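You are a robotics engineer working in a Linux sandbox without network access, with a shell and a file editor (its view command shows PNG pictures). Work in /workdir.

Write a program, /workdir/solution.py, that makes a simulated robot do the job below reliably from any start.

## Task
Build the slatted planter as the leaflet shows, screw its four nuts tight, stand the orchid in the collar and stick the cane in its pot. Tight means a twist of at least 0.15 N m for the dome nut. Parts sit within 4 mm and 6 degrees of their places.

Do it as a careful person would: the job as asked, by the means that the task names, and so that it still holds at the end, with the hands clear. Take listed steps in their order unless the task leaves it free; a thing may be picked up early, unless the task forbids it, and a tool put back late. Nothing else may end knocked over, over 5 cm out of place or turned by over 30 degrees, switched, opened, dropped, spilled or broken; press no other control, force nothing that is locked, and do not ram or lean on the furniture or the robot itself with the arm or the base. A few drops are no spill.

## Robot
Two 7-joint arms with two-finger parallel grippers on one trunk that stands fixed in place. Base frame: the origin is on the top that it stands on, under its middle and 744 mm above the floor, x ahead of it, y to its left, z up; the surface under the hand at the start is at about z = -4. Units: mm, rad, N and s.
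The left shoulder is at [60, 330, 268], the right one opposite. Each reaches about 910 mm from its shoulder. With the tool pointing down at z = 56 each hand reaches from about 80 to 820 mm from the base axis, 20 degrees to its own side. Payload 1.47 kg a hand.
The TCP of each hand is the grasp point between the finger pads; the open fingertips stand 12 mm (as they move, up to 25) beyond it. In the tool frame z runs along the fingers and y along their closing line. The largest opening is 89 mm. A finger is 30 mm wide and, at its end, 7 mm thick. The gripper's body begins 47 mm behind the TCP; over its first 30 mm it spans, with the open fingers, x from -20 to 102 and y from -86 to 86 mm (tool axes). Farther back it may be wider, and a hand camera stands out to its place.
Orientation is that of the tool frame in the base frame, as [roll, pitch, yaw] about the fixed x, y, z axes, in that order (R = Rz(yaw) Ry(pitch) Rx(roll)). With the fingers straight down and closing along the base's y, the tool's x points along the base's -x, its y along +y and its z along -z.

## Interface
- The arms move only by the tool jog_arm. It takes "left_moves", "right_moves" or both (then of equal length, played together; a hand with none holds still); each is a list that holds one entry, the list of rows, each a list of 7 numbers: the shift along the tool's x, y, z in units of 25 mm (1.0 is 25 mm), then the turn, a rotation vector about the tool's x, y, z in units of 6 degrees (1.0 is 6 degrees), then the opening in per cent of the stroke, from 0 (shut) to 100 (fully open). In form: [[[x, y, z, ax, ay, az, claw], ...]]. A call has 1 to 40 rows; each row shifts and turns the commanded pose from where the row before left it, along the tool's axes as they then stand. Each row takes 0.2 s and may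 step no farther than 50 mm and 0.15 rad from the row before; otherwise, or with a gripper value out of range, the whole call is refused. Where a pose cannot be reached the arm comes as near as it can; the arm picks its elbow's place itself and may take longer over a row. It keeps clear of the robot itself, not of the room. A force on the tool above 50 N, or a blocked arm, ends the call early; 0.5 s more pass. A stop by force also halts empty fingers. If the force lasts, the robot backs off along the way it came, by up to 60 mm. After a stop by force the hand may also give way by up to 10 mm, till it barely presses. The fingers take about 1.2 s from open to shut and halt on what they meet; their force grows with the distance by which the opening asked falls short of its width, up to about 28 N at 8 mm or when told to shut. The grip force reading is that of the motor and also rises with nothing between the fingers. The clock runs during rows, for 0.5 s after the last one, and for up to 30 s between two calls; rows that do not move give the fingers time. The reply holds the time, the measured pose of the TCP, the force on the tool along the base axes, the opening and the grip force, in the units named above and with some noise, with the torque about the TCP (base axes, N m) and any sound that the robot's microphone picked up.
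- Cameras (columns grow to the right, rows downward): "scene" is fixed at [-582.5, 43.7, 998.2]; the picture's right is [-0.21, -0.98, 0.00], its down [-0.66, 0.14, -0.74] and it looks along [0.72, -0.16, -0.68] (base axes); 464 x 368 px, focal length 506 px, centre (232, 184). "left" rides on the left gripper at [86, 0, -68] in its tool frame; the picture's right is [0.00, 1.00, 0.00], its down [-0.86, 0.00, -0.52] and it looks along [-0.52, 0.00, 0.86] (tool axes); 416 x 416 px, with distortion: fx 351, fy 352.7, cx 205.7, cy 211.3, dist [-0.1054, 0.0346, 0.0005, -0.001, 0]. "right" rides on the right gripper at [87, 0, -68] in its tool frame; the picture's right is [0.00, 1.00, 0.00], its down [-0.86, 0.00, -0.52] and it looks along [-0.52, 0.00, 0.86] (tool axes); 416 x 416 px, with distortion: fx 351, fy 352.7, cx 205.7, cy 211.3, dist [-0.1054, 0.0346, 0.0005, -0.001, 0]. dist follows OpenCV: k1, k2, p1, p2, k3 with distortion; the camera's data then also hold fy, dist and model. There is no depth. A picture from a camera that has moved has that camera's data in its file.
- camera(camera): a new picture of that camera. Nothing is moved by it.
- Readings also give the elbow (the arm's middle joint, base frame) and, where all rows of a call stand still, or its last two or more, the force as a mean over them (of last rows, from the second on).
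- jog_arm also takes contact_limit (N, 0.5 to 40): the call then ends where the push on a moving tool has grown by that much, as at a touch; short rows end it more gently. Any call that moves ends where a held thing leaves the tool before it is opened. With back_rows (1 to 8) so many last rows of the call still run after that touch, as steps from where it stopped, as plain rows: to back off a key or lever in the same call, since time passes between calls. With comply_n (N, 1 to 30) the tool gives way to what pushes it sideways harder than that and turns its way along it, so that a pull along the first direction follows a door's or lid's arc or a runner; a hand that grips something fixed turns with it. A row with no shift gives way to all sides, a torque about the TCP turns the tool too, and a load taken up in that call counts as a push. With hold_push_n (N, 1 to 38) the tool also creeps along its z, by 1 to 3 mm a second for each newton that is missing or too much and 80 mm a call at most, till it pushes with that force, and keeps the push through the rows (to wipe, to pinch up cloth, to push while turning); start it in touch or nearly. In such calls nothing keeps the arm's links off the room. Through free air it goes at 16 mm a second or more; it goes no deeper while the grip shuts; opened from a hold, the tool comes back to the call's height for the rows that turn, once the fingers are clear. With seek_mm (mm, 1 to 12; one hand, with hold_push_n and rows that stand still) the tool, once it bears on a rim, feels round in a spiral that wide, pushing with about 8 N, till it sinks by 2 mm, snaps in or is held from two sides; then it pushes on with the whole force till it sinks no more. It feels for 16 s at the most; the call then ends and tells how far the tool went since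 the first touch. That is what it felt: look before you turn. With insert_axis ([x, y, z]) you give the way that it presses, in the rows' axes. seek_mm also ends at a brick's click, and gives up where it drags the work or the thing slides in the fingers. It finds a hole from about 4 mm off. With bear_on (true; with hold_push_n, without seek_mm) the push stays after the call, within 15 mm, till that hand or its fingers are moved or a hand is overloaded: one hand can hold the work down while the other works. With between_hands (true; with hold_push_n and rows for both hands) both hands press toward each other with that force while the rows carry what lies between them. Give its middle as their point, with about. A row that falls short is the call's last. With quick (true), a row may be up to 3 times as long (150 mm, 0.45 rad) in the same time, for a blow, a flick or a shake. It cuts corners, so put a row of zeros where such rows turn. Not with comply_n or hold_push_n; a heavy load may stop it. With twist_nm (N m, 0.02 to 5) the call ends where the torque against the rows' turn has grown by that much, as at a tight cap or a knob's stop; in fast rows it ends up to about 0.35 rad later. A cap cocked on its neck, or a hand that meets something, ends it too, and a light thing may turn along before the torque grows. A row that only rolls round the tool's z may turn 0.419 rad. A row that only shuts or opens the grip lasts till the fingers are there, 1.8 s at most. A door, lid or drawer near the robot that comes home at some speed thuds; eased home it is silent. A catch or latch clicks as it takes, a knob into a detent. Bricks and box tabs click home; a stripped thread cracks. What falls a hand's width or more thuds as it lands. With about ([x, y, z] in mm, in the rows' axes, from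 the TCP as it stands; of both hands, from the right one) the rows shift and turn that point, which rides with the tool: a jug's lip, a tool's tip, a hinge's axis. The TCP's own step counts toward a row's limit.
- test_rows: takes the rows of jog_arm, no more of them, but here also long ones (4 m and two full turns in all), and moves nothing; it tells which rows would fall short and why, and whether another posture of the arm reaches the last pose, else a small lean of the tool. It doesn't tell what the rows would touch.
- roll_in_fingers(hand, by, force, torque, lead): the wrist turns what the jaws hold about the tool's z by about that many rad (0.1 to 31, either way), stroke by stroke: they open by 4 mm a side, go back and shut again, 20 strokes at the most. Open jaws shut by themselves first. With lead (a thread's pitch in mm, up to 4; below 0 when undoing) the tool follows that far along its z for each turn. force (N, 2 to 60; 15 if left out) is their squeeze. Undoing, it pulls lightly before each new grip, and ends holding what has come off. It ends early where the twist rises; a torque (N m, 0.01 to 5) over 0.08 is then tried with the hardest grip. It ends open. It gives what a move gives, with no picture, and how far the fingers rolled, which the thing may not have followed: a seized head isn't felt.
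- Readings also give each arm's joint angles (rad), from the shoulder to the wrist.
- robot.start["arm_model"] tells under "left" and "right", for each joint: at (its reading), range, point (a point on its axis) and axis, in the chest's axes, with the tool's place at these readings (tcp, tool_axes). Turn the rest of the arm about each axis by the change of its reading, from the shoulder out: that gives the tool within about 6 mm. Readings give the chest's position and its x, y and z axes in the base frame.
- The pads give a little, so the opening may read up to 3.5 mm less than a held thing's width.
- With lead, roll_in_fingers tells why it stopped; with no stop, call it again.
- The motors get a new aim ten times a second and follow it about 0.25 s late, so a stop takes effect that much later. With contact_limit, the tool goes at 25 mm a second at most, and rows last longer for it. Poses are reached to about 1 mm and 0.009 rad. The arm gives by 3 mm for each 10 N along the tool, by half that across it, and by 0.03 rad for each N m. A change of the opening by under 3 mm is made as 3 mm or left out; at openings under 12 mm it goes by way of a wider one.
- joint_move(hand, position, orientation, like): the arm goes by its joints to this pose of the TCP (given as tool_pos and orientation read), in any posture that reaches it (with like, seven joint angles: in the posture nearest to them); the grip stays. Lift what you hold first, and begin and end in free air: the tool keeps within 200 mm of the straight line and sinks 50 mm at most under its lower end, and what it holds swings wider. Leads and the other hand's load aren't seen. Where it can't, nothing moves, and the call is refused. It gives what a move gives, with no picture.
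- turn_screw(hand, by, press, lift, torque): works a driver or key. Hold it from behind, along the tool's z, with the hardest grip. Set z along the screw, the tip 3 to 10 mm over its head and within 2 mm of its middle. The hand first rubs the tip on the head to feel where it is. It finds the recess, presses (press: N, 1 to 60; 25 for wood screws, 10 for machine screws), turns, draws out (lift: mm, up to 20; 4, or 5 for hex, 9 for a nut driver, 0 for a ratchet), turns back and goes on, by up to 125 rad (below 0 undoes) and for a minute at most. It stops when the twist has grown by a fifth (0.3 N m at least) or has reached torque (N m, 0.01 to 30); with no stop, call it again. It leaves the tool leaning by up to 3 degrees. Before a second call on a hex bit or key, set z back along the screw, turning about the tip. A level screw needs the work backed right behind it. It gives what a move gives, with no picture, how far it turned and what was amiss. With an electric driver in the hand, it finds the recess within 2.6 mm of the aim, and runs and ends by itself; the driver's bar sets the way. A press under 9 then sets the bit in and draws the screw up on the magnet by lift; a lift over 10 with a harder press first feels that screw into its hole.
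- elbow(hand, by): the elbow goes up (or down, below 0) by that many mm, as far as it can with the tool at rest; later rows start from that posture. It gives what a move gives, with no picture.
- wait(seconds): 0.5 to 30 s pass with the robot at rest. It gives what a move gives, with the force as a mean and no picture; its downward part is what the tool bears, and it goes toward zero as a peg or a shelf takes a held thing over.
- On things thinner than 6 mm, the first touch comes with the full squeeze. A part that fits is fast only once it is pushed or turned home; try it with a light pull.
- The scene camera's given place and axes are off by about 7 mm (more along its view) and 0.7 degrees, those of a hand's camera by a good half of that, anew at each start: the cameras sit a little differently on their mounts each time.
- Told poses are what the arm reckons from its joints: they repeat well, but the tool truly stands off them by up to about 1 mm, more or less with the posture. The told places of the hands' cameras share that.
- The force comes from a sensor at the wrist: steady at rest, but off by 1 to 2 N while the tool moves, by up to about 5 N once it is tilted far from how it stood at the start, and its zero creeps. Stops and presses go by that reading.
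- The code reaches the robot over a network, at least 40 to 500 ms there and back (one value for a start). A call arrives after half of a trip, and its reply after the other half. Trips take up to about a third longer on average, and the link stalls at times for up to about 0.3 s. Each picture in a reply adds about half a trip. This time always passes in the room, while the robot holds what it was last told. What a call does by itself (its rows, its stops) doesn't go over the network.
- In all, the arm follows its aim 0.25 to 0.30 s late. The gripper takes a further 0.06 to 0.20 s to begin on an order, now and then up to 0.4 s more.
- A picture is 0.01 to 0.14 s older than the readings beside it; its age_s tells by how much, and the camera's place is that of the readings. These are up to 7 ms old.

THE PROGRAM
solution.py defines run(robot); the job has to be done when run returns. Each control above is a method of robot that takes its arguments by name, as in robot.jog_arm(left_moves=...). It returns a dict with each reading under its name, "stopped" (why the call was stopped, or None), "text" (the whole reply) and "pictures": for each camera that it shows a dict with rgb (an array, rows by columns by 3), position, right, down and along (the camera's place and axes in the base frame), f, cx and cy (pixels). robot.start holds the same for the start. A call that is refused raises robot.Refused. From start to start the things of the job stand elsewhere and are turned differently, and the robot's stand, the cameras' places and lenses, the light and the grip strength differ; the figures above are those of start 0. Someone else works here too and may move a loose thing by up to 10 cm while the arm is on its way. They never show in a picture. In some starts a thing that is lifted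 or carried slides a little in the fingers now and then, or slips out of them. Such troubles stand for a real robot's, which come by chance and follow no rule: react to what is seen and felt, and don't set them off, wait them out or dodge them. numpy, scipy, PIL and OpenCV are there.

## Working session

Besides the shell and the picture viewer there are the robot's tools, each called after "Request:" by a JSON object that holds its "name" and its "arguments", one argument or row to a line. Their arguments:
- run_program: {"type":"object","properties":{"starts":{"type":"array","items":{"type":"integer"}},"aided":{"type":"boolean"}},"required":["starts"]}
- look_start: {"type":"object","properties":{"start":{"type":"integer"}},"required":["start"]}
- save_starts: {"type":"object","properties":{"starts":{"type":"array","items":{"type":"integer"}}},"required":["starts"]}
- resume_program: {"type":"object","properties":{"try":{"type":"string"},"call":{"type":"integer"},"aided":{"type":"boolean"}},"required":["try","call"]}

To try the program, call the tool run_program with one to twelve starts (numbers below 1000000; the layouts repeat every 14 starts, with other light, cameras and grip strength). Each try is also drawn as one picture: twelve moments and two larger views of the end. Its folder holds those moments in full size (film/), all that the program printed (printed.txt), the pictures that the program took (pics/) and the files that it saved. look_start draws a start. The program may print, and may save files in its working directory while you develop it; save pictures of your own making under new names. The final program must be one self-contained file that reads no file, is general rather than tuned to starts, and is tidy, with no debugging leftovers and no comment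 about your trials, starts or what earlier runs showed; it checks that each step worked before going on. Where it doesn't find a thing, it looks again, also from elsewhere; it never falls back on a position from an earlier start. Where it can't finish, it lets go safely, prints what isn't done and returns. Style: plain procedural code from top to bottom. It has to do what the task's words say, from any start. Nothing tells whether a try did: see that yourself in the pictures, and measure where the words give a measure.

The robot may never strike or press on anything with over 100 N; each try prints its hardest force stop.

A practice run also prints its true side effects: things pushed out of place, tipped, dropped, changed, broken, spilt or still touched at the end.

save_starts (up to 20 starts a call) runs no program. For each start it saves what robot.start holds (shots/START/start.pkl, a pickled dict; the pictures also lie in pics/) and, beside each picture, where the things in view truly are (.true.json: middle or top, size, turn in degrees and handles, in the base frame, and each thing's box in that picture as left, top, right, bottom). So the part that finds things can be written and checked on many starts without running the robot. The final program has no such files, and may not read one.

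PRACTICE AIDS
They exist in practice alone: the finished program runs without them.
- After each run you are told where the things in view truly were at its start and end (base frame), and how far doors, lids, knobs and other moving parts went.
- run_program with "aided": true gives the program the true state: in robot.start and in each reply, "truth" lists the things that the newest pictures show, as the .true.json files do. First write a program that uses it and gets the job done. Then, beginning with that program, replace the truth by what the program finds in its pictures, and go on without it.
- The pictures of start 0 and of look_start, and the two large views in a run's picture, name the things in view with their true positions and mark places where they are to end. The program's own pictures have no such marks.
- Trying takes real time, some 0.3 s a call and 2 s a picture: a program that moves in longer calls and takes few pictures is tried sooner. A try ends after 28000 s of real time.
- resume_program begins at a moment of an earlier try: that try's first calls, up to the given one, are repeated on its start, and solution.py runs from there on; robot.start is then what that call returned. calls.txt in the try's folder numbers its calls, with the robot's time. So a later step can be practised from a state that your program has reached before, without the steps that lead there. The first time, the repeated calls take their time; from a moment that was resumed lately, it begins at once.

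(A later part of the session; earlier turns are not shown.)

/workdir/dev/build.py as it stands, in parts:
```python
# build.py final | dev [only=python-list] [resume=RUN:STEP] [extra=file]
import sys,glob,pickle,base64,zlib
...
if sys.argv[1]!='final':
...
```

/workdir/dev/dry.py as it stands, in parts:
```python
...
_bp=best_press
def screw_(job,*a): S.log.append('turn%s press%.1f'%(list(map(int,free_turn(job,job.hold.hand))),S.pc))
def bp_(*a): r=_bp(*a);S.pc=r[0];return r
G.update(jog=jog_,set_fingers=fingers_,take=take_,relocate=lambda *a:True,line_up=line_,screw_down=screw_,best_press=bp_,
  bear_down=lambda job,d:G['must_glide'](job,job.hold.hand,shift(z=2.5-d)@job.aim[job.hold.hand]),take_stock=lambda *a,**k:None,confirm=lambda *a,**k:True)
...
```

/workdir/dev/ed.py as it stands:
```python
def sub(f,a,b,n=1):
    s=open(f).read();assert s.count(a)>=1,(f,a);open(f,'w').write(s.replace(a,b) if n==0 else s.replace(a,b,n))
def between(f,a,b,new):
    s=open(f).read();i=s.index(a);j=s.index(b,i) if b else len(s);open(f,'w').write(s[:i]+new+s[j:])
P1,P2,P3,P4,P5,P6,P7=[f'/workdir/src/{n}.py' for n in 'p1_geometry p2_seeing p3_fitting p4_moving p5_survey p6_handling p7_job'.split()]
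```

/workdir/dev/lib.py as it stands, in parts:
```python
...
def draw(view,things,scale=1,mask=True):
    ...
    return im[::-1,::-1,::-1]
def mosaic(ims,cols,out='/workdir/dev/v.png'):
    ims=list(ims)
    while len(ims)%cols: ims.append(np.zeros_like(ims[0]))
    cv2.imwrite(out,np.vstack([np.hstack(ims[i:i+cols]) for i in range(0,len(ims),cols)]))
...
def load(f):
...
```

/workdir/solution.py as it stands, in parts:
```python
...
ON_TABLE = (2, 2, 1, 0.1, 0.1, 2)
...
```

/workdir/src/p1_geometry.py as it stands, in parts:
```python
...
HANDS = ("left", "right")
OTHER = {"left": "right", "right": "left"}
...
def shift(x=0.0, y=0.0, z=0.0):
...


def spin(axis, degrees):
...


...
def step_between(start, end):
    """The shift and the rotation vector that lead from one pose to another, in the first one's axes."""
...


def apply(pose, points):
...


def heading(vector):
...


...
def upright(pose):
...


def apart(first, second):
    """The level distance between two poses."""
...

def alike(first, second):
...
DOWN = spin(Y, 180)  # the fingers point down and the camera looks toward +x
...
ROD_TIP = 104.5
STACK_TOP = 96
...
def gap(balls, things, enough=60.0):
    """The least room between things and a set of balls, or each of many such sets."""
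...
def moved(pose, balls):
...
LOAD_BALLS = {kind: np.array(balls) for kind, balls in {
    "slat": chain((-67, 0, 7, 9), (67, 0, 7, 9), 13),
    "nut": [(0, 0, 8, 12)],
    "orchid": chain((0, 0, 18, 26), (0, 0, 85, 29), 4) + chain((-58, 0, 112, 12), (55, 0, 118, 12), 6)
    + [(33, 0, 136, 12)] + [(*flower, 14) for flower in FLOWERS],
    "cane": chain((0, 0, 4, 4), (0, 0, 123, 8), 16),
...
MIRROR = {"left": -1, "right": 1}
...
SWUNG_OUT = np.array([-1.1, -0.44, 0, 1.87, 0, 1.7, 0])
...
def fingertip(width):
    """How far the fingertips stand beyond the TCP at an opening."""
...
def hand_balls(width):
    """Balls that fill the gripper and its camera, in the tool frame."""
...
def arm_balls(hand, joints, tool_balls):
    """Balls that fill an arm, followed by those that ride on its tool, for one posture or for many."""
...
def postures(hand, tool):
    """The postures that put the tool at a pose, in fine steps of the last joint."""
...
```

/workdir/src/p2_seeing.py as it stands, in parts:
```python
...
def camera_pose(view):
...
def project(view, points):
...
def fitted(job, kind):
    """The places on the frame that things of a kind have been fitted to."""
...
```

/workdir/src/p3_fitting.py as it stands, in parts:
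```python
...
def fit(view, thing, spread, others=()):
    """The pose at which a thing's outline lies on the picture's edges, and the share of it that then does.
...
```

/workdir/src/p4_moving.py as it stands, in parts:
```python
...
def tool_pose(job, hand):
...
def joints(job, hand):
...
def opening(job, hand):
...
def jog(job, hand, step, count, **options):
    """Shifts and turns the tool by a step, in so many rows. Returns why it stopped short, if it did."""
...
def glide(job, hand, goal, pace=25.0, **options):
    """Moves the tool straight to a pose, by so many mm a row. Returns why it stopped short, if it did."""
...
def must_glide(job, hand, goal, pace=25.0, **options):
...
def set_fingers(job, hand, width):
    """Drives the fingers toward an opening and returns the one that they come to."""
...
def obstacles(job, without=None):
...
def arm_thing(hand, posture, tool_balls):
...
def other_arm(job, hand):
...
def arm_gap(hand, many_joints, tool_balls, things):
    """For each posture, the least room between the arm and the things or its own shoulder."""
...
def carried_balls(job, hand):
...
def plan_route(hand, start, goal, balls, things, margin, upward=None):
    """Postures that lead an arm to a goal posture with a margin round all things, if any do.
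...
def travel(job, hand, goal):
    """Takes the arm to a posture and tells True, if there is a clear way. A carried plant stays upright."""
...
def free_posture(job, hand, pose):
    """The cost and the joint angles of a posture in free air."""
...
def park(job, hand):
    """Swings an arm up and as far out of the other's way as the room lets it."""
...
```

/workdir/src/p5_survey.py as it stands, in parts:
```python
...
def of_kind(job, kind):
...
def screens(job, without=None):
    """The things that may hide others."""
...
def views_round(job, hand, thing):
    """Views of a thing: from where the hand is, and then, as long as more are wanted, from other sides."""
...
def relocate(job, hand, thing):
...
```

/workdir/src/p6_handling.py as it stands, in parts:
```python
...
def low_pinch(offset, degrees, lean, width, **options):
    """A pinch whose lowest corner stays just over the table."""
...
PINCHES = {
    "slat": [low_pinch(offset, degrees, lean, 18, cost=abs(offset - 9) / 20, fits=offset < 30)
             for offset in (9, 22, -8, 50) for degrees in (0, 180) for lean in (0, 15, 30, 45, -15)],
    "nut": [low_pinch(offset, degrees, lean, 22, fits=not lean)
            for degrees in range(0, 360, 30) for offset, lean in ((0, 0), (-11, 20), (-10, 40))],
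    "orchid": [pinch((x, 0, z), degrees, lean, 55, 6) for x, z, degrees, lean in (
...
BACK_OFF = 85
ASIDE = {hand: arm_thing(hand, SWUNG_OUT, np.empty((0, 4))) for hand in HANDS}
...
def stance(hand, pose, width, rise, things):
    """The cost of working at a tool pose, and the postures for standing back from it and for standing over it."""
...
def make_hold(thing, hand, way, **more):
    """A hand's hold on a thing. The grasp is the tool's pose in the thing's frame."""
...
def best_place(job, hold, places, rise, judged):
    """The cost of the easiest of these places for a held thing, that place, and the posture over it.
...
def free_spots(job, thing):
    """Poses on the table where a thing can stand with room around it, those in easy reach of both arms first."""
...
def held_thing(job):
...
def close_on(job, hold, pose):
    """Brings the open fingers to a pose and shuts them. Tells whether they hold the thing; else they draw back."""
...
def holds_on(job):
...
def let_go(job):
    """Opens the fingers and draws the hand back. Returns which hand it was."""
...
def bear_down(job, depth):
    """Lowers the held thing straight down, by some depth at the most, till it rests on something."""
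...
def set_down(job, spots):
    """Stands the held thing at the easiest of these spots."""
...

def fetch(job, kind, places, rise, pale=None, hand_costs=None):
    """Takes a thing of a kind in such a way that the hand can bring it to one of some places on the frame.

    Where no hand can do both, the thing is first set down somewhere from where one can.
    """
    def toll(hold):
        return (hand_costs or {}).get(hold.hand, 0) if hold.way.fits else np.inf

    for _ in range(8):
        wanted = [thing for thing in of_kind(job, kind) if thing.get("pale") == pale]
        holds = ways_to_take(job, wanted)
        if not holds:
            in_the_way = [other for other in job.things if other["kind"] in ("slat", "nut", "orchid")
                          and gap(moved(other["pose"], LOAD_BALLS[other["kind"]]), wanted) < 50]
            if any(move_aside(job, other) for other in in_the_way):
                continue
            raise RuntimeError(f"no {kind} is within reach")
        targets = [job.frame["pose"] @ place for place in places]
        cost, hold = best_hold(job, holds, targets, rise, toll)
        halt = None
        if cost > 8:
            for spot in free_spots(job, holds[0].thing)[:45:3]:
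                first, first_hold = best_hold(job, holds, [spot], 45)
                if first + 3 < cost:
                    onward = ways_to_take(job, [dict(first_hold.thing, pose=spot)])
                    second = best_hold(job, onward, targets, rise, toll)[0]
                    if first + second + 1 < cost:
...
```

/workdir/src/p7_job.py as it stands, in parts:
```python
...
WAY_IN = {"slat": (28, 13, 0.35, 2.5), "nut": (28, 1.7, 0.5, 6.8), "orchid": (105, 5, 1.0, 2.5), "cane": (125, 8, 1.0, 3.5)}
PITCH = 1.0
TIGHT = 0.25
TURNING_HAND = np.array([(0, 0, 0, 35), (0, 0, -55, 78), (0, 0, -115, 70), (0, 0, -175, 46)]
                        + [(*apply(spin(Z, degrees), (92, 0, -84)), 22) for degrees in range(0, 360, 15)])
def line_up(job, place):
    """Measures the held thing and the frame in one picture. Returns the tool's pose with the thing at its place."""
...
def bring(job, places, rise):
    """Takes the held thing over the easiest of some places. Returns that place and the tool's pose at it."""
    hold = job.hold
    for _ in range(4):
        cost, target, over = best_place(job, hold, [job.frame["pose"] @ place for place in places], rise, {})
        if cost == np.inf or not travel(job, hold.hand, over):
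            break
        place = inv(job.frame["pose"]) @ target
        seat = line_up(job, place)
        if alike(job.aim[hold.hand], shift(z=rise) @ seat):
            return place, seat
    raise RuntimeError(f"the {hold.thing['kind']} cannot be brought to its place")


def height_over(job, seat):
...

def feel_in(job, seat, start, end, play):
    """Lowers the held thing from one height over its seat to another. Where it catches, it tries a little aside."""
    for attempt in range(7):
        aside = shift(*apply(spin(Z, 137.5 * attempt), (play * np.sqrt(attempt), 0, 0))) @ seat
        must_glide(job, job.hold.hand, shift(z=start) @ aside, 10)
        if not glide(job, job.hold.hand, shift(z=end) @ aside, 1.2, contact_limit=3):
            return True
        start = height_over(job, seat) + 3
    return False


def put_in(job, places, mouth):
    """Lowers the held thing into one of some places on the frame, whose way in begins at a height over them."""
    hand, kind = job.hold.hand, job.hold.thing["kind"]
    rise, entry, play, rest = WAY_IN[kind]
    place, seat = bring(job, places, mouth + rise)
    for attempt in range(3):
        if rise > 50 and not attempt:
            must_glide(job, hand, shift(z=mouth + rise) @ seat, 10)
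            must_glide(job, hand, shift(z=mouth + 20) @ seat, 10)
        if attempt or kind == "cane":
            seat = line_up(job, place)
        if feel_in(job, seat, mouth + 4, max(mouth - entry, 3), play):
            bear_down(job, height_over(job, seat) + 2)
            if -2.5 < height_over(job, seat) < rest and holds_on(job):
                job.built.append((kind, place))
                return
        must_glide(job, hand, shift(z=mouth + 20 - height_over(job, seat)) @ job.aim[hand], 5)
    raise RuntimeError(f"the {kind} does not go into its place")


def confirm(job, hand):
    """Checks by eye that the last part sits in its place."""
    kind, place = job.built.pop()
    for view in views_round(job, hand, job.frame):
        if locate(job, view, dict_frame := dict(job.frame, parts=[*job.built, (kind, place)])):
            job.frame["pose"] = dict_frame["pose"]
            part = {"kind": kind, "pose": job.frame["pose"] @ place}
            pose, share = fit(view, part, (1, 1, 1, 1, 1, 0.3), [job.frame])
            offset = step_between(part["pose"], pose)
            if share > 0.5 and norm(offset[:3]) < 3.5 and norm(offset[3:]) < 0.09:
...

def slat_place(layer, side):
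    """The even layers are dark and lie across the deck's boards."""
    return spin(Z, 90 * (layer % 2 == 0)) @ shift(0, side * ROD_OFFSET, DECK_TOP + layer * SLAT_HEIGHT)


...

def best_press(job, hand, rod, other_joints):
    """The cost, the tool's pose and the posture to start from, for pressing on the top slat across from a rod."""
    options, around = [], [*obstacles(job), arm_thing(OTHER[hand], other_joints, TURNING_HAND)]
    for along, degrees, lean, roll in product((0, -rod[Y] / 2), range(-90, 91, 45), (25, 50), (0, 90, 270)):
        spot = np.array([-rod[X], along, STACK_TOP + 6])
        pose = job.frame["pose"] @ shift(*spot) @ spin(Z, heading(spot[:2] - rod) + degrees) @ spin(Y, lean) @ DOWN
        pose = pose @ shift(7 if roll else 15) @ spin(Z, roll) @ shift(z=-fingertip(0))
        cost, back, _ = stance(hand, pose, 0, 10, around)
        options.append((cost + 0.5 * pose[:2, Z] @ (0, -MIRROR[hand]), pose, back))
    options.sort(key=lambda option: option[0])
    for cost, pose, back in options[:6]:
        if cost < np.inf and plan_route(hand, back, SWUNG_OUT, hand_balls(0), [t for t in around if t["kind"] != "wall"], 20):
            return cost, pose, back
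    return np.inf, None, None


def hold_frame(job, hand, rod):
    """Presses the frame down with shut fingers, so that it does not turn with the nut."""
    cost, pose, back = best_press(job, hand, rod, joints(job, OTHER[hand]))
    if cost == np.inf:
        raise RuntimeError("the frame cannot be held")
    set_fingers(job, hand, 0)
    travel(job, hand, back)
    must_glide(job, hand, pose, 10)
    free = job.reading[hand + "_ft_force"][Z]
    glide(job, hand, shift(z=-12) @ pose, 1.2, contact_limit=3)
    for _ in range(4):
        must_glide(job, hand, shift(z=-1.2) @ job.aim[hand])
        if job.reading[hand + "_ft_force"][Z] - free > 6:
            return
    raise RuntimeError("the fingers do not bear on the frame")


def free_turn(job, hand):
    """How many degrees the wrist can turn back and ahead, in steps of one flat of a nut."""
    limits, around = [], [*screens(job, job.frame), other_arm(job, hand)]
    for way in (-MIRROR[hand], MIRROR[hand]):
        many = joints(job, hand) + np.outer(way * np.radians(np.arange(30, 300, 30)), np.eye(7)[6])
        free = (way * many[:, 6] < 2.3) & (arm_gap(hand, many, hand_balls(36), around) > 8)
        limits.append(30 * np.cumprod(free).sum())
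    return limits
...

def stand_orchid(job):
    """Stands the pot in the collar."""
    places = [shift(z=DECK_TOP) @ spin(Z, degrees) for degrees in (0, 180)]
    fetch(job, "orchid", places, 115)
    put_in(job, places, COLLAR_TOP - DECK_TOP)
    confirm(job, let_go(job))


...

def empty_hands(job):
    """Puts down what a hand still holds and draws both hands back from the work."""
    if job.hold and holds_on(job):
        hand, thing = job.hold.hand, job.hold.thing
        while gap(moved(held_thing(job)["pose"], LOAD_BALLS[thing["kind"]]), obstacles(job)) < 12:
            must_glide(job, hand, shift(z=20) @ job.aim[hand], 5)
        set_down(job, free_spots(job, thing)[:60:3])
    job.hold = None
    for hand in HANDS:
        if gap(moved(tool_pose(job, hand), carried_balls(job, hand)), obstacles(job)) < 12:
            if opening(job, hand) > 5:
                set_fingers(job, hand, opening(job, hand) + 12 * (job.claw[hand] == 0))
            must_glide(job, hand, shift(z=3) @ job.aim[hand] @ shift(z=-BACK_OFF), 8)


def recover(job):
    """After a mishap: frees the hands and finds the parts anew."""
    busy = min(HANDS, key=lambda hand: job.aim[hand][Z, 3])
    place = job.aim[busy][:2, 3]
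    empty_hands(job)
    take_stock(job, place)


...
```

```bash
cd /workdir/dev && cat > /tmp/e5.py <<'EOF'
import sys;sys.path.insert(0,'/workdir/dev')
from ed import *
sub(P7,'''        cost, target, over = best_place(job, hold, [job.frame["pose"] @ place for place in places], rise, {})
        if cost == np.inf or not''','''        planned = make_hold(hold.thing, hold.hand, hold.way) if alike(hold.grasp, hold.way.grasp) else hold
        cost, target, over = best_place(job, planned, on_frame(job, places), rise, {})
        if cost == np.inf or not''')
sub(P6,'''        targets = [job.frame["pose"] @ place for place in places]
''','''        targets = on_frame(job, places)
''')
sub(P6,'def fetch(','''def on_frame(job, places):
    return [job.frame["pose"] @ place for place in places]


def fetch(''')
between(P7,'def feel_in','def slat_place','''def feel_in(job, seat, start, end, play):
    """Lowers the held thing from one height over its seat to another. Where it catches, it tries a little aside."""
    for attempt in range(7):
        aside = shift(*apply(spin(Z, 137.5 * attempt), (play * np.sqrt(attempt), 0, 0))) @ seat
        stopped = (glide(job, job.hold.hand, shift(z=start) @ aside, 10)
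                   or glide(job, job.hold.hand, shift(z=end) @ aside, 1.2, contact_limit=3))
        if not stopped or not holds_on(job):
            return not stopped
        start = height_over(job, seat) + 3
    return False


def put_in(job, places, mouth):
    """Lowers the held thing into one of some places on the frame, whose way in begins at a height over them.

    A thing that slips out of the fingers on its way down may have fallen into its place, which has to be confirmed.
    """
    hold, kind = job.hold, job.hold.thing["kind"]
    rise, entry, play, rest = WAY_IN[kind]
    place, seat = bring(job, places, mouth + rise)
    if rise > 50:
        must_glide(job, hold.hand, shift(z=mouth + rise) @ seat, 10)
        glide(job, hold.hand, shift(z=mouth + 20) @ seat, 10)
    for attempt in range(3):
        if holds_on(job) and (attempt or kind == "cane"):
            seat = line_up(job, place)
        if holds_on(job) and feel_in(job, seat, mouth + 4, max(mouth - entry, 3), play):
            bear_down(job, height_over(job, seat) + 2)
            hold.in_place = -2.5 < height_over(job, seat) < rest
        if hold.in_place or not holds_on(job):
            job.built.append((kind, place))
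            return
        must_glide(job, hold.hand, shift(z=mouth + 20 - height_over(job, seat)) @ job.aim[hold.hand], 5)
    raise RuntimeError(f"the {kind} does not go into its place")


def confirm(job, hand, height=0.0):
    """Checks by eye that the last part sits in its place, or at some height over it."""
    kind, place = job.built.pop()
    expected = dict(job.frame, parts=[*job.built, (kind, place @ shift(z=height))])
    for view in views_round(job, hand, job.frame):
        pose, share = fit(view, expected, ON_TABLE["frame"], screens(job, job.frame))
        if share > 0.55:
            job.frame["pose"] = upright(pose)
            part = {"kind": kind, "pose": job.frame["pose"] @ place @ shift(z=height)}
            pose, share = fit(view, part, (1, 1, 1, 1, 1, 0.3), [job.frame])
            offset = step_between(part["pose"], pose)
            if share > 0.6 and norm(offset[:3]) < 3.5 and norm(offset[3:]) < 0.09:
                job.built.append((kind, place @ shift(*offset[:2] * (kind == "orchid"))))
                return
    raise RuntimeError(f"the {kind} does not show in its place")


''')
between(P7,'def best_press','def stand_orchid','''def best_press(job, hand, rod, other_joints):
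    """The cost, the tool's pose and the posture to start from, for pressing on the top slat across from a rod."""
    options, around = [], [*obstacles(job), arm_thing(OTHER[hand], other_joints, TURNING_HAND)]
    for along, degrees, lean, roll in product((0, -rod[Y] / 2), range(-90, 91, 45), (25, 45, 65), (0, 90, 270)):
        spot = np.array([-rod[X], along, STACK_TOP + 6])
        pose = job.frame["pose"] @ shift(*spot) @ spin(Z, heading(spot[:2] - rod) + degrees) @ spin(Y, lean) @ DOWN
        pose = pose @ shift(7 if roll else 15) @ spin(Z, roll) @ shift(z=-fingertip(0))
        cost, back, _ = stance(hand, pose, 0, 10, around)
        options.append((cost + 0.5 * pose[:2, Z] @ (0, -MIRROR[hand]), pose, back))
    options.sort(key=lambda option: option[0])
    near = [thing for thing in around if thing["kind"] != "wall"]
    for cost, pose, back in options[:6]:
        if cost < np.inf and plan_route(hand, back, SWUNG_OUT, hand_balls(0), near, 20):
            return cost, pose, back
    return np.inf, None, None


def hold_frame(job, hand, rod):
    """Presses the frame down with shut fingers, so that it does not turn with the nut."""
    cost, pose, back = best_press(job, hand, rod, joints(job, OTHER[hand]))
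    set_fingers(job, hand, 0)
    if cost == np.inf or not travel(job, hand, back):
        raise RuntimeError("the frame cannot be held")
    must_glide(job, hand, pose, 10)
    free = job.reading[hand + "_ft_force"][Z]
    glide(job, hand, shift(z=-12) @ pose, 1.2, contact_limit=3)
    for _ in range(6):
        must_glide(job, hand, shift(z=-1.2) @ job.aim[hand])
        if job.reading[hand + "_ft_force"][Z] - free > 6:
            return
    raise RuntimeError("the fingers do not bear on the frame")


def free_turn(job, hand, way):
    """How many degrees the wrist can turn ahead (way 1) or back (way -1), in steps of one flat of a nut."""
    way *= MIRROR[hand]
    many = joints(job, hand) + np.outer(way * np.radians(np.arange(30, 330, 30)), np.eye(7)[6])
    room = arm_gap(hand, many, hand_balls(36), [*screens(job, job.frame), other_arm(job, hand)])
    return 30 * np.cumprod((way * many[:, 6] < 2.75) & (room > 2)).sum()


def twist(job, hand, degrees, pace, advance=0.0, **options):
    """Turns the tool about its axis by so many degrees a row, while it advances. Tells whether a torque stopped it."""
    step = np.r_[0, 0, advance, 0, 0, np.radians(degrees)]
    return "torque" in (jog(job, hand, step, int(abs(degrees) / pace) + 1, **options) or "")


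def screw_down(job, seat):
    """Turns the held nut down its rod, stroke by stroke, till it withstands a firm twist from a fresh grip."""
    hand, width = job.hold.hand, job.hold.way.open
    snug = False
    for _ in range(30):
        ahead = free_turn(job, hand, 1)
        if snug and twist(job, hand, min(ahead, 60), 1.5, twist_nm=TIGHT):
            return
        advance = min(PITCH * ahead / 360, height_over(job, seat) + 1)
        snug = not snug and twist(job, hand, ahead, 20, advance, twist_nm=0.1)
        set_fingers(job, hand, width)
        twist(job, hand, -min(free_turn(job, hand, -1), 60 if snug else 360), 23)
        if set_fingers(job, hand, 0) < 15:
            break
    raise RuntimeError("the nut does not get tight")


def turning_stance(job, hand, places, rise):
    """A hold for turning a nut at one of some places: its cost, the hold, the place and the posture over it."""
    hold = make_hold({"kind": "nut"}, hand, PINCHES["nut"][0])
    cost, target, over = best_place(job, hold, on_frame(job, places), rise, {})
    return cost, hold, inv(job.frame["pose"]) @ target, over


def grip_nut(job, hand, places):
    """Takes hold of a nut that already sits on its rod."""
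    cost, hold, place, over = turning_stance(job, hand, places, 50)
    park(job, OTHER[hand])
    set_fingers(job, hand, 60)
    if cost == np.inf or not travel(job, hand, over):
        raise RuntimeError("the nut is out of reach")
    relocate(job, hand, job.frame)
    job.built[-1], hold.in_place = ("nut", place), True
    if not close_on(job, hold, job.frame["pose"] @ place @ shift(z=2) @ hold.grasp):
        job.built.pop()
        raise RuntimeError("the nut is not on its rod")


def fit_nut(job, rod):
    """Sets a nut on a rod and screws it tight, while the other hand holds the frame."""
    places = [shift(*rod, STACK_TOP) @ spin(Z, degrees) for degrees in range(0, 360, 30)]
    tolls = {}
    for hand in HANDS:
        cost, _, _, posture = turning_stance(job, hand, places, 5)
        tolls[hand] = best_press(job, OTHER[hand], rod, posture)[0] if cost < np.inf else np.inf
    if not any(apart(place, places[0]) < 1 for place in fitted(job, "nut")):
        fetch(job, "nut", places, 36, hand_costs=tolls)
        put_in(job, places, ROD_TIP - STACK_TOP)
        if not holds_on(job):
            confirm(job, let_go(job), LOOSE_NUT)
    if not job.hold:
        grip_nut(job, min(HANDS, key=tolls.get), places)
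    helper = OTHER[job.hold.hand]
    hold_frame(job, helper, rod)
    screw_down(job, job.frame["pose"] @ job.built[-1][1] @ job.hold.grasp)
    hand = let_go(job)
    must_glide(job, helper, shift(z=10) @ job.aim[helper], 4)
    must_glide(job, helper, job.aim[helper] @ shift(z=-BACK_OFF), 15)
    confirm(job, hand)


''')
sub(P7,'PITCH = 1.0\n','LOOSE_NUT = 4.5  # how high over its seat a nut rests before it is turned\nPITCH = 1.0\n')
between(P7,'def empty_hands','def recover','''def empty_hands(job):
    """Puts down what a hand still carries and draws both hands back from the work."""
    if job.hold and holds_on(job) and not job.hold.in_place:
        hand, thing = job.hold.hand, job.hold.thing
        for _ in range(6):
            if gap(moved(held_thing(job)["pose"], LOAD_BALLS[thing["kind"]]), obstacles(job)) < 12:
                must_glide(job, hand, shift(z=20) @ job.aim[hand], 5)
        set_down(job, [upright(thing["pose"])] + ([] if thing["kind"] == "cane" else free_spots(job, thing)[:60:3]))
    job.hold = None
    for hand in HANDS:
        if gap(moved(tool_pose(job, hand), carried_balls(job, hand)), obstacles(job)) < 12:
            if opening(job, hand) > 5:
                set_fingers(job, hand, opening(job, hand) + 12 * (job.claw[hand] == 0))
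            must_glide(job, hand, shift(z=6) @ job.aim[hand], 3)
            must_glide(job, hand, job.aim[hand] @ shift(z=-BACK_OFF), 8)


''')
D='/workdir/dev/dry.py'
sub(D,"list(map(int,free_turn(job,job.hold.hand)))","[int(free_turn(job,job.hold.hand,w)) for w in(-1,1)]")
sub(D,"relocate=lambda *a:True,","relocate=lambda *a:True,measure_hold=lambda *a:True,")
EOF
python3 /tmp/e5.py; (timeout 560 python3 dry.py 0 1 2 3 4 5 6 > /tmp/a.txt 2>&1 & timeout 560 python3 dry.py 7 8 9 10 11 12 13 > /tmp/b.txt 2>&1; wait); cat /tmp/a.txt /tmp/b.txt
```

```text
0 r1.2/0[4,4s] r1.2/0[4,2s] r1.2/0[3,2s] r1.2/0[4,1s] r1.3/0[4,3s] r1.3/0[3,1s] r1.8/0[3,1s] r3.2/15[4,1s] r2.3/15[3,1s] r2.9/15[4,1s] 
   a nut r1.2/0 turn[120, 150] press0.5[5,3s] 
   a nut r1.5/0 turn[120, 180] press0.5[8,3s] 
   a nut l2.0/20 l1.2/0 turn[60, 210] press0.6[8,12s] 
   a nut r2.0/20 l1.4/0 turn[240, 60] press0.7[10,10s] 
   the orchid r4.5/65 r1.8/-20[13,4s] 
   the cane r0.9/-20[2,0s] total 48s
1 l1.2/0[5,4s] l1.2/0[3,2s] r1.4/0[6,3s] r1.9/-15[4,1s] r1.3/0[3,3s] r1.8/-15[2,1s] l2.4/-15[6,1s] r3.5/0[9,1s] r2.1/-15[3,1s] l2.1/0[6,1s] 
   a nut r1.4/0 turn[180, 90] press0.6[9,6s] 
   a nut r1.2/0 turn[210, 90] press0.8[9,9s] 
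   a nut l4.9/0 turn[120, 180] press2.0[9,3s] 
   a nut r3.5/40 l1.4/0 turn[120, 180] press0.9[14,8s] 
   the orchid r2.2/-20[7,1s] 
   the cane r0.4/0[4,1s] total 46s
2 l1.3/0[4,4s] l1.5/0[4,3s] l1.2/0[4,2s] l1.3/0[3,1s] l1.3/0[4,3s] r1.9/-15[5,1s] r1.4/0[5,1s] r1.7/0[4,1s] r2.6/0[3,1s] l4.3/45[6,1s] 
   a nut r1.4/0 turn[150, 120] press0.8[9,3s] 
   a nut r1.2/0 turn[240, 60] press0.9[8,7s] 
   a nut l2.0/0 turn[60, 210] press0.9[7,2s] 
   a nut l3.3/0 turn[60, 240] press0.9[6,2s] 
   the orchid r1.7/-20[6,1s] 
   the cane r0.0/0[4,1s] total 34s
3 l1.2/0[5,3s] l1.3/0[4,2s] l1.2/0[4,3s] l1.3/0[4,2s] l1.3/0[4,2s] r1.5/0[6,1s] r1.7/0[3,1s] r1.3/0[3,1s] l1.7/0[5,1s] r2.0/15[6,1s] 
   a nut l1.3/0 turn[210, 60] press0.5[8,3s] 
   a nut l1.2/0 turn[210, 90] press1.9[10,7s] 
   a nut l1.2/0 turn[210, 60] press1.0[9,2s] 
   a nut l1.6/0 r1.4/0 turn[120, 180] press0.8[14,11s] 
   the orchid l1.7/-20[7,1s] 
   the cane l0.1/0[3,1s] total 42s
4 l1.2/0[5,4s] l1.3/0[4,2s] l1.3/0[5,2s] l1.5/0[4,1s] l1.4/0[3,2s] l1.8/0[4,1s] l1.2/0[4,1s] r3.2/45[5,0s] r2.7/30[4,1s] r3.3/-15[6,1s] 
   a nut r1.2/0 turn[150, 150] press0.6[5,3s] 
   a nut r1.2/0 turn[150, 150] press0.6[8,5s] 
   a nut l1.1/0 turn[90, 210] press0.7[7,3s] 
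   a nut l4.5/0 turn[90, 210] press0.7[12,5s] 
   the orchid l4.3/65 l1.7/-20[14,4s] 
   the cane l1.7/30[3,0s] total 34s
5 r1.2/0[5,3s] r1.2/0[3,2s] r1.2/0[5,2s] r1.2/0[5,3s] l1.4/0[5,2s] r2.0/15[6,1s] l1.6/0[7,1s] r3.1/30[5,1s] l2.5/-15[4,1s] r3.8/15[6,1s] 
   a nut r1.2/0 turn[150, 120] press0.5[5,8s] 
   a nut r1.2/0 turn[180, 120] press0.6[7,4s] 
   a nut l1.2/0 turn[90, 180] press1.0[9,5s] 
   a nut l1.2/0 turn[90, 180] press1.6[10,3s] 
   the orchid r1.8/-20[8,2s] 
   the cane r0.0/0[4,1s] total 39s
6 l1.7/-15[4,4s] r1.9/-15[8,3s] r1.7/-15[4,2s] r2.0/15[6,2s] r1.8/-15[4,2s] r1.8/-15[3,1s] r1.7/0[4,1s] r4.4/45 r4.0/30[6,16s] l2.4/0[5,1s] l4.8/30 r1.9/-15[9,6s] 
   a nut r1.2/0 turn[150, 150] press0.6[5,3s] 
   a nut r1.2/0 turn[0, 150] press0.5[9,2s] 
   a nut l1.2/0 turn[90, 210] press0.8[7,2s] FAIL a nut: the frame cannot be held ['r4.6/0'] total 56s
7 l5.0/-15 l1.2/0[9,5s] l1.2/0[4,2s] l1.2/0[4,2s] l1.6/0[4,1s] l1.3/0[4,2s] l1.7/-15[3,1s] r3.0/-15[6,1s] r3.8/-15[3,0s] r2.5/-15[3,1s] r2.5/15[4,1s] 
   a nut r1.2/0 turn[60, 210] press0.8[7,3s] 
   a nut l1.1/0 turn[180, 120] press1.2[6,3s] 
   a nut r1.2/0 turn[60, 210] press0.5[8,2s] 
   a nut l1.8/0 turn[180, 30] press2.5[10,2s] 
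   the orchid r1.8/-20[8,1s] 
   the cane r0.5/0[3,1s] total 28s
8 r1.2/0[4,3s] r1.3/0[4,2s] r1.2/0[4,2s] r1.2/0[4,1s] r1.3/0[4,2s] l1.4/0[5,1s] l1.3/0[4,1s] r4.0/30[6,1s] l1.4/0[5,1s] r2.6/15[6,1s] 
   a nut r1.2/0 turn[120, 180] press0.7[6,3s] 
   a nut r1.2/0 turn[90, 180] press0.6[9,7s] 
   a nut l1.3/0 turn[210, 60] press1.2[10,3s] 
   a nut l1.3/0 turn[210, 90] press2.6[7,2s] 
   the orchid r1.8/-20[7,1s] 
   the cane r0.1/0[2,1s] total 31s
9 l1.2/0[4,3s] l1.3/0[4,2s] l1.3/0[4,2s] l1.6/0[3,1s] l1.8/0[4,2s] l1.3/0[4,2s] l1.8/-15[4,1s] r2.0/0[8,5s] r1.8/-15[3,1s] r1.8/-15[3,1s] 
   a nut l1.4/0 turn[180, 90] press1.3[9,6s] 
   a nut r1.3/0 turn[90, 210] press0.6[9,6s] 
   a nut l3.2/0 turn[180, 90] press1.2[8,2s] FAIL a nut: no nut is within reach [] total 34s
10 l1.5/0 l1.2/0[9,6s] l1.2/0[4,2s] l1.2/0[4,2s] r1.4/0[5,1s] l1.5/0[5,3s] l1.5/0[3,1s] r1.6/0[5,1s] r4.8/30[8,3s] r1.2/0[4,1s] r1.4/0[3,1s] 
   a nut l1.5/0 turn[180, 120] press1.5[8,4s] 
   a nut r1.2/0 turn[60, 210] press0.5[9,5s] 
   a nut l1.4/0 turn[180, 120] press1.4[6,2s] 
   a nut l2.3/20 r1.4/0 turn[90, 210] press1.1[12,16s] 
   the orchid r1.7/-20[6,1s] 
   the cane r0.1/0[3,1s] total 50s
11 l1.2/0[4,4s] l1.4/0[4,3s] r1.4/0[5,3s] r1.7/-15[4,1s] r1.6/0[4,3s] r1.8/0[3,2s] r3.2/30[3,1s] l3.5/0[7,1s] l1.2/0[3,1s] l3.1/15[4,1s] 
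   a nut r1.4/0 turn[150, 120] press0.5[8,4s] 
   a nut r1.2/0 turn[180, 120] press0.6[8,2s] 
   a nut l1.6/0 turn[90, 180] press0.8[6,2s] 
   a nut r1.6/0 l1.4/0 turn[90, 180] press0.6[13,10s] 
   the orchid r1.8/-20[6,1s] 
   the cane r0.0/0[4,1s] total 40s
12 l1.2/0[4,4s] r1.4/0[6,3s] r1.3/0[4,3s] r1.3/0[4,1s] r1.7/0[3,2s] r1.5/0[3,1s] l2.7/30[7,1s] r4.0/-15[5,1s] r1.9/0[4,1s] r3.1/15[4,1s] 
   a nut l1.3/0 turn[210, 90] press3.1[10,5s] 
   a nut r1.2/0 turn[120, 180] press0.7[10,3s] 
   a nut l1.2/0 turn[180, 90] press1.0[8,3s] 
   a nut l1.2/0 turn[180, 90] press0.8[6,2s] 
   the orchid r1.9/-20[6,1s] 
   the cane r0.2/0[2,1s] total 32s
13 l2.3/-15 l1.2/0[10,5s] l1.2/0[3,2s] l1.2/0[4,3s] r1.4/0[5,2s] l1.5/0[6,3s] l1.6/0[3,1s] l2.0/-15[4,1s] r2.8/30[7,1s] l2.1/0[5,1s] l1.2/0[3,0s] 
   a nut r1.8/0 turn[210, 90] press0.4[7,3s] 
   a nut l1.2/0 turn[120, 180] press2.7[8,2s] 
   a nut l1.2/0 turn[150, 150] press0.5[10,2s] 
   a nut l1.8/0 turn[150, 150] press0.5[10,2s] 
   the orchid r1.7/-20[6,1s] 
   the cane l0.3/0[5,1s] total 30s
```

```bash
cd /workdir/dev && cat > t34.py <<'EOF'
from lib import *
job=SimpleNamespace(**pickle.load(open('/tmp/fail9.pkl','rb')))
for t in job.things: print(t['kind'],t['pose'][:2,3],round(heading(t['pose'][:3,0])),end='; ')
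print()
nut=of_kind(job,'nut')[0]
for hand in HANDS:
  for way in PINCHES['nut'][::2]:
    pose=nut['pose']@way.grasp;around=obstacles(job,nut)+[ASIDE[OTHER[hand]]]
    Q=postures(hand,pose)
    if not len(Q): print(hand,way.lean,'none');continue
    f=hand_balls(way.open);B=np.vstack([moved(pose @ shift(z=-back), f) for back in (0, 15, 35, 60, BACK_OFF)])
    print(hand,way.lean,len(Q),'own %.0f'%arm_gap(hand,Q[::5],f,[]).max(),'links %.0f'%arm_gap(hand,Q[::5],np.empty((0,4)),around).max(),{t['kind']:int(gap(B,[t])) for t in around if gap(B,[t])<20 and t['kind']!='table'})
EOF
python3 t34.py
```

```text
wall [763.68 -35.75] 3; leaflet [530.8  -51.99] 2; frame [414. -92.] 177; cane [ 258. -448.] 0; holder [ 258. -448.] 84; orchid [ 498. -484.] -125; nut [127. 255.] 0; 
left 0 154 own -23 links -23 {'trunk': -4}
left 40 362 own -14 links 60 {'trunk': -2}
left 20 243 own -37 links 15 {'trunk': -3}
left 0 144 own -41 links -23 {'trunk': -4}
left 40 221 own -49 links 21 {'trunk': -2}
left 20 none
left 0 144 own -34 links -23 {'trunk': -4}
left 40 113 own -93 links -72 {'trunk': 1}
left 20 none
left 0 141 own -23 links -23 {'trunk': -4}
left 40 223 own -60 links -17 {'trunk': -2}
left 20 158 own -51 links -8 {'trunk': -3}
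left 0 154 own -41 links -23 {'trunk': -4}
left 40 363 own -15 links 30 {'trunk': -2}
left 20 204 own -27 links 40 {'trunk': 1}
left 0 154 own -71 links -23 {'trunk': -4}
left 40 348 own -6 links 60 {'trunk': 2}
left 20 244 own -48 links 48 {'trunk': -3}
right 0 115 own 60 links -75 {'trunk': -4, 'arm': -68}
right 40 116 own 60 links 60 {'trunk': -2, 'arm': -14}
right 20 100 own 60 links -43 {'trunk': -3, 'arm': -37}
right 0 97 own 60 links -75 {'trunk': -4, 'arm': -68}
right 40 none
right 20 77 own 60 links -94 {'trunk': 4, 'arm': -77}
right 0 94 own 60 links -75 {'trunk': -4, 'arm': -68}
right 40 none
right 20 104 own 60 links -84 {'trunk': -3, 'arm': -85}
right 0 115 own 60 links -75 {'trunk': -4, 'arm': -68}
right 40 128 own 60 links -17 {'trunk': -2, 'arm': -74}
right 20 227 own 60 links -17 {'trunk': -3, 'arm': -54}
right 0 115 own 60 links -75 {'trunk': -4, 'arm': -68}
right 40 659 own 60 links 30 {'trunk': -2, 'arm': -15}
right 20 293 own 60 links 4 {'trunk': 1, 'arm': -37}
right 0 115 own 60 links -75 {'trunk': -4, 'arm': -73}
right 40 409 own 60 links 60 {'trunk': 2, 'arm': -6}
right 20 201 own 60 links -6 {'trunk': -3, 'arm': -47}
```

```bash
cd /workdir/dev && cat mklay.py; cat > t35.py <<'EOF'
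from lib import *
L=pickle.load(open('layouts.pkl','rb'))
for s in range(14):
    a=[t['pose'][:2,3].round().astype(int).tolist()+[round(float(t['score']),2)] for t in L[s][0] if t['kind']=='nut']
    print(s,a,end=' ')
    if s<12:
        st=pickle.load(open(f'/workdir/runs/015_start{s+14}/state01.pkl','rb'))[0]
        print([t['pose'][:2,3].round().astype(int).tolist() for t in st['things'] if t['kind']=='nut'],sum(t['kind']=='slat' for t in st['things']),sum(bool(t.get('pale')) for t in st['things']))
    else: print()
EOF
python3 t35.py
```

```text
from lib import *
import json
L={}
for s in range(14):
    job,V,T=load_survey(s)
    job.things=[];job.built=[];job.empty=[]
    add_sighted(job,V,list(STOCK))
    # snap to truth where known
    for t in job.things:
        c=[u for u in T if u['kind']==t['kind'] and apart(u['pose'],t['pose'])<15]
        if c and t['kind']=='orchid': t['pose'][:3,:3]=c[0]['pose'][:3,:3]
    for u in T:
        if u['kind']=='slat' and not any(apart(u['pose'],t['pose'])<15 for t in job.things if t['kind']=='slat'):
            w=min(of_kind(job,'slat'),key=lambda t:t['score']);print('fix',w['pose'][:2,3],u['pose'][:2,3]);w['pose']=u['pose'].copy();w['pose'][2,3]=-4;w['pale']='pale' in u['name']
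    st=pickle.load(open(f'../shots/{s}/start.pkl','rb'))
    L[s]=(job.things,{k:v for k,v in st.items() if k.startswith(('left_','right_'))})
    print(s,len(job.things),sum(t.get('pale',0) for t in job.things),[(t['kind'],*t['pose'][:2,3].astype(int).tolist(),int(heading(t['pose'][:,0]))) for t in job.things if t['kind'] in('frame','orchid','cane')],flush=True)
pickle.dump(L,open('layouts.pkl','wb'))
0 [[208, -234, 0.63], [349, 69, 0.59], [130, 168, 0.58], [511, -12, 0.57]] [[349, 69], [511, -18], [202, -237], [124, 171]] 10 4
1 [[355, -24, 0.6], [181, 336, 0.6], [391, 54, 0.55], [154, 219, 0.52]] [[391, 57], [355, -21], [160, 216], [187, 330]] 10 4
2 [[544, 123, 0.84], [367, -132, 0.83], [364, 12, 0.82], [256, 312, 0.8]] [[547, 120], [370, -132], [367, 12], [259, 309]] 10 4
3 [[487, 249, 0.71], [493, 315, 0.64], [673, 441, 0.59], [568, 501, 0.59]] [[568, 504], [493, 318], [490, 252], [673, 444]] 10 4
4 [[529, 240, 0.78], [373, 135, 0.66], [103, 150, 0.65], [193, 141, 0.63]] [[373, 138], [529, 240], [190, 141], [103, 153]] 10 4
5 [[262, -207, 0.66], [235, -159, 0.65], [523, 57, 0.51], [463, 132, 0.48]] [[463, 132], [259, -207], [523, 54], [229, -159]] 10 4
6 [[430, -207, 0.85], [448, -99, 0.84], [385, -57, 0.83], [118, -192, 0.8]] [[427, -207], [382, -57], [445, -99], [115, -192]] 10 4
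7 [[607, 87, 0.82], [457, 69, 0.81], [277, 126, 0.8], [460, 255, 0.8]] [[457, 69], [274, 129], [463, 258], [613, 84]] 10 4
8 [[307, 39, 0.84], [322, -51, 0.83], [337, 423, 0.83], [544, 162, 0.82]] [[337, 423], [325, -51], [544, 162], [307, 39]] 10 4
9 [[487, 93, 0.86], [280, 360, 0.86], [397, 63, 0.84], [127, 255, 0.59]] [[397, 63], [487, 96], [277, 360], [124, 255]] 10 4
10 [[586, 63, 0.93], [217, -90, 0.86], [484, -69, 0.85], [454, -294, 0.78]] [[592, 60], [487, -72], [454, -297], [211, -93]] 10 4
11 [[517, -21, 0.78], [490, 42, 0.78], [499, -123, 0.71], [496, -282, 0.6]] [[511, -18], [487, 42], [493, -282], [493, -120]] 10 4
12 [[361, -264, 0.84], [451, -84, 0.79], [385, 69, 0.68], [490, 315, 0.62]] 
13 [[532, 522, 0.89], [445, 360, 0.83], [484, 279, 0.77], [472, 219, 0.72]] 
```

```bash
cd /workdir/dev && cat > t36.py <<'EOF'
from lib import *
ims=[]
for f in sorted(glob.glob('/workdir/runs/015_start23/v*.pkl')):
    job,v,T=load(f)
    c=project(v,np.array([(124,255,5.)]))[0];d=apply(inv(camera_pose(v)),(124,255,0))[2]
    if 30<c[0]<386 and 30<c[1]<386 and d>0:
        print(f,c,d,camera_pose(v)[:3,3]);im=draw(v,[dict(kind='trunk',pose=shift()),dict(kind='nut',pose=shift(124,255,job.table))],1,False);ims.append(im)
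mosaic(ims[:6],3)
EOF
python3 t36.py
```

```text
/workdir/runs/015_start23/v0008.pkl [305.67 227.65] 596.2221135041788 [414.4  21.9 496.4]
/workdir/runs/015_start23/v0010.pkl [132.35 239.54] 608.5038074101572 [463.7  92.3 496.6]
/workdir/runs/015_start23/v0024.pkl [261.49 338.81] 742.9056036917184 [ 448.3 -279.8  497.2]
/workdir/runs/015_start23/v0048.pkl [380.59 355.4 ] 561.8820515346999 [ 414.8 -299.5  250.8]
/workdir/runs/015_start23/v0068.pkl [ 39.02 254.75] 498.88829679117856 [442.49 326.01 451.38]
/workdir/runs/015_start23/v0070.pkl [309.3  291.32] 603.9861559383668 [536.01 -98.79 347.  ]
/workdir/runs/015_start23/v0086.pkl [ 73.74 306.18] 613.349021847622 [ 473.83 -215.14  338.23]
/workdir/runs/015_start23/v0092.pkl [346.01 208.54] 468.33509281016444 [443.59  74.09 346.82]
/workdir/runs/015_start23/v0095.pkl [208.95 216.53] 480.0448477300276 [413.5   92.77 346.91]
/workdir/runs/015_start23/v0098.pkl [ 30.44 228.4 ] 212.59533881151026 [271.39 197.89 177.84]
/workdir/runs/015_start23/v0279.pkl [294.35 270.12] 263.255804843967 [350.   226.23 152.99]
/workdir/runs/015_start23/v0343.pkl [345.88 210.32] 470.90132906319303 [447.09  73.21 347.02]
/workdir/runs/015_start23/v0346.pkl [210.4  217.87] 481.52384055742345 [415.61  92.26 347.01]
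```

View /workdir/dev/v.png

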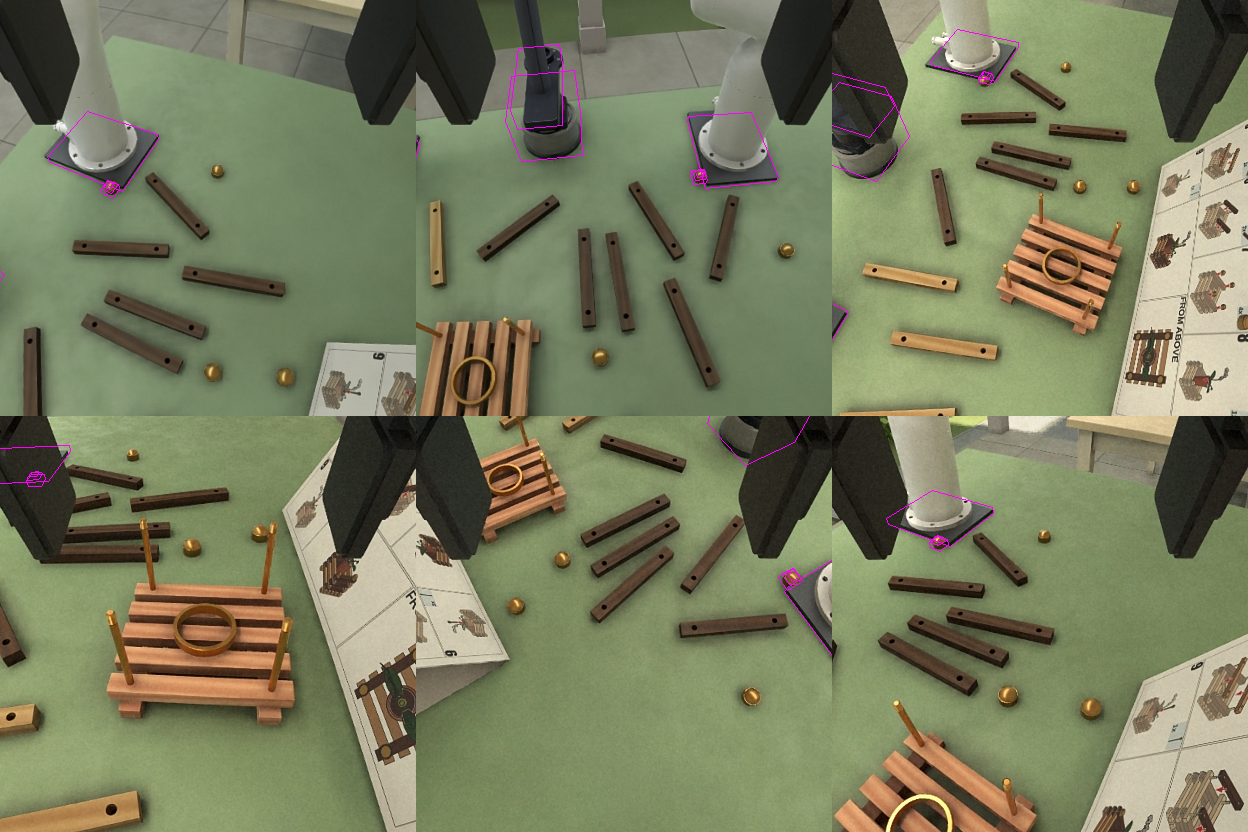

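```bash
cd /workdir/dev && cat > t36.py <<'EOF'
from lib import *
ims=[]
for n in (98,279,95,92):
    job,v,T=load(f'/workdir/runs/015_start23/v{n:04d}.pkl')
    c=project(v,np.array([(124,255,5.)]))[0];d=apply(inv(camera_pose(v)),(124,255,0))[2];z=d/110
    ims.append(cv2.warpAffine(v.lens['rgb'],np.array([[z,0,150-c[0]*z],[0,z,150-c[1]*z]]),(300,300),flags=cv2.INTER_CUBIC)[::-1,::-1,::-1])
    print([t['pose'][:3,3] for t in T if t['kind']=='nut'],job.table)
    nut=min(of_kind(job,'nut'),key=lambda t:t['pose'][0,3]);p,s=fit(v,nut,ON_TABLE['nut'],screens(job,nut));print(p[:3,3],s,nut['score'])
mosaic(ims,4)
EOF
python3 t36.py; cat t25.py
```

```text
[array([397.,  63.,  -7.]), array([124., 256.,  -7.]), array([276., 361.,  -7.])] -7.399342203870459
[124.29 256.64  -6.88] 1.0 0.6369152069091797
[array([397.,  63.,  -7.]), array([124., 256.,  -7.]), array([276., 361.,  -7.])] -7.399342203870459
[124.31 256.5   -6.77] 1.0 0.6369152069091797
[array([397.,  63.,  -7.]), array([124., 256.,  -7.]), array([276., 361.,  -7.])] -7.399342203870459
[124.49 256.17  -7.45] 0.9974403905034777 0.6192572712898254
[array([397.,  63.,  -7.]), array([124., 256.,  -7.]), array([276., 361.,  -7.])] -7.399342203870459
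[123.61 255.69  -7.37] 0.9782608695652174 0.6192572712898254
from lib import *
import re
rows=[]
for f in sorted(glob.glob('../runs/%s_start*/printed.txt'%sys.argv[1])):
    Q={};W=dict.fromkeys(HANDS,88.8);fresh={}
    for l in open(f):
        m=re.match(r'  #(\d+) \S+ (joint|jog_a) (\w) .* w (\S+) \S+ q (\[.*?\])?',l);ok=True
        if m:
            h='left' if m[3]=='l' else 'right';W[h]=float(m[4])
            if not m[5]: fresh[h]=False;continue
            q=np.array(m[5][1:-1].split(),float)
            if m[2]!='joint': Q[h]=q;fresh[h]=True;continue
        else:
            m=re.match(r"  REFUSED joint_move {'hand': '(\w+)'.*'like': array\((\[.*?\])",l);ok=False
            if not m: continue
            h=m[1];q=np.array(eval(m[2]))
        if OTHER[h] in Q and fresh[OTHER[h]] and h in Q:
            B=arm_balls(h,q,hand_balls(W[h]));O=arm_balls(OTHER[h],Q[OTHER[h]],hand_balls(W[OTHER[h]]))
            D=cdist(B[:,:3],O[:,:3])-B[:,3:]-O[:,3];i,j=np.unravel_index(D.argmin(),D.shape)
            g=gap(B[4:,None],[dict(kind='trunk',pose=shift())],300.)
            rows.append((ok,f[-14:-12],h[0],round(D.min()),int(i),int(j),round(g.min()),int(g.argmin()+4),round(arm_gap(h,q[None],hand_balls(W[h]),[])[0]),round(tilt(posture_pose(h,q)@DOWN)),str(posture_pose(h,q)[:3,3].round())))
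        if ok: Q[h]=q;fresh[h]=True
rows=sorted(set(rows))
print(np.cumsum([len(l) for l in LINK_BALLS]),len(B))
for r in rows:
    if not r[0] and r[9]<40: print(r)
A=[r for r in rows if r[0]]
for k in (3,6,8):
    print('accepted by',k)
    for r in sorted(A,key=lambda r:r[k])[:9]: print(r)
```

View /workdir/dev/v.png

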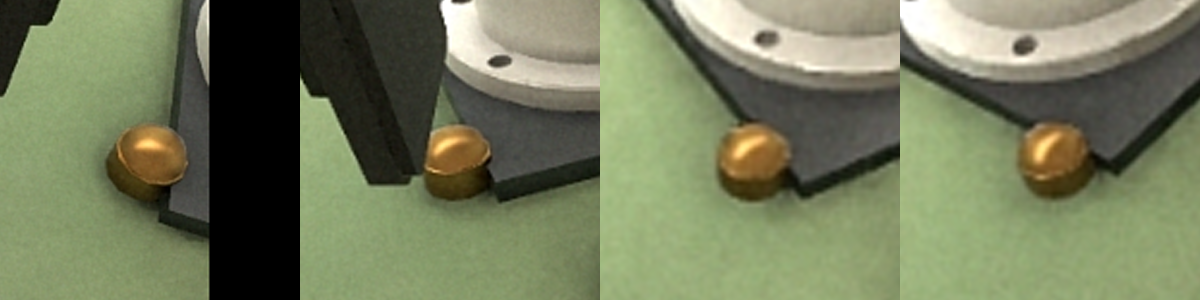

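```bash
cd /workdir && cat > dev/x4.py <<'EOF'
def probe(job):
    nut=min(of_kind(job,'nut'),key=lambda t:t['pose'][0,3])
    first=True
    for hand,cases in (('right',[(90,40),(90,60),(110,50),(130,40),(130,60),(150,60),(120,25)]),('left',[(120,40),(120,55),(90,55),(150,40),(180,40),(90,70),(60,55)])):
        park(job,OTHER[hand]);set_fingers(job,hand,36)
        for deg,lean in cases:
            pose=nut['pose']@low_pinch(-8,deg,lean,22).grasp
            for back in (85,120,160):
                c,q=free_posture(job,hand,pose@shift(z=-back))
                if c<np.inf: break
            try:
                if c==np.inf or not travel(job,hand,q): print('CASE',hand,deg,lean,'no way');continue
            except job.robot.Refused: print('CASE',hand,deg,lean,'refused');continue
            n=min(40,int((back+30)/4))
            r=job.robot.r.test_rows(**{hand+'_moves':[[[0,0,4/25,0,0,0,job.claw[hand]]]*n]})
            print('CASE',hand,deg,lean,back,np.round(q,2),{k:v for k,v in r.items() if k in('text',) or first and k!='truth'});first=False
            G=[]
            for i in range(0,n+1,2):
                Q=postures(hand,pose@shift(z=4*i-back))
                if not len(Q): break
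                q=Q[norm(Q-q,axis=1).argmin()];B=arm_balls(hand,q,hand_balls(36))
                O=arm_balls('left',joints(job,'left') if hand=='right' else q,np.empty((0,4)))[:10]
                D=(cdist(B[:,:3],O[:,:3])-B[:,3:]-O[:,3])[18:];a,b=np.unravel_index(D.argmin(),D.shape);G.append('%d:%.0f(%d,%d)'%(i,D.min(),a+18,b))
            print('GAPS',*G[4:])
        park(job,hand)
def list_steps():
    return [("finding the parts",survey,()),("probe",probe,())]
def attempt(job,name,step,a):
    step(job,*a);return True
EOF
python3 dev/build.py dev resume=015_start23:1 extra=dev/x4.py
```

```text
resume 015_start23 call 58
1784 lines
```

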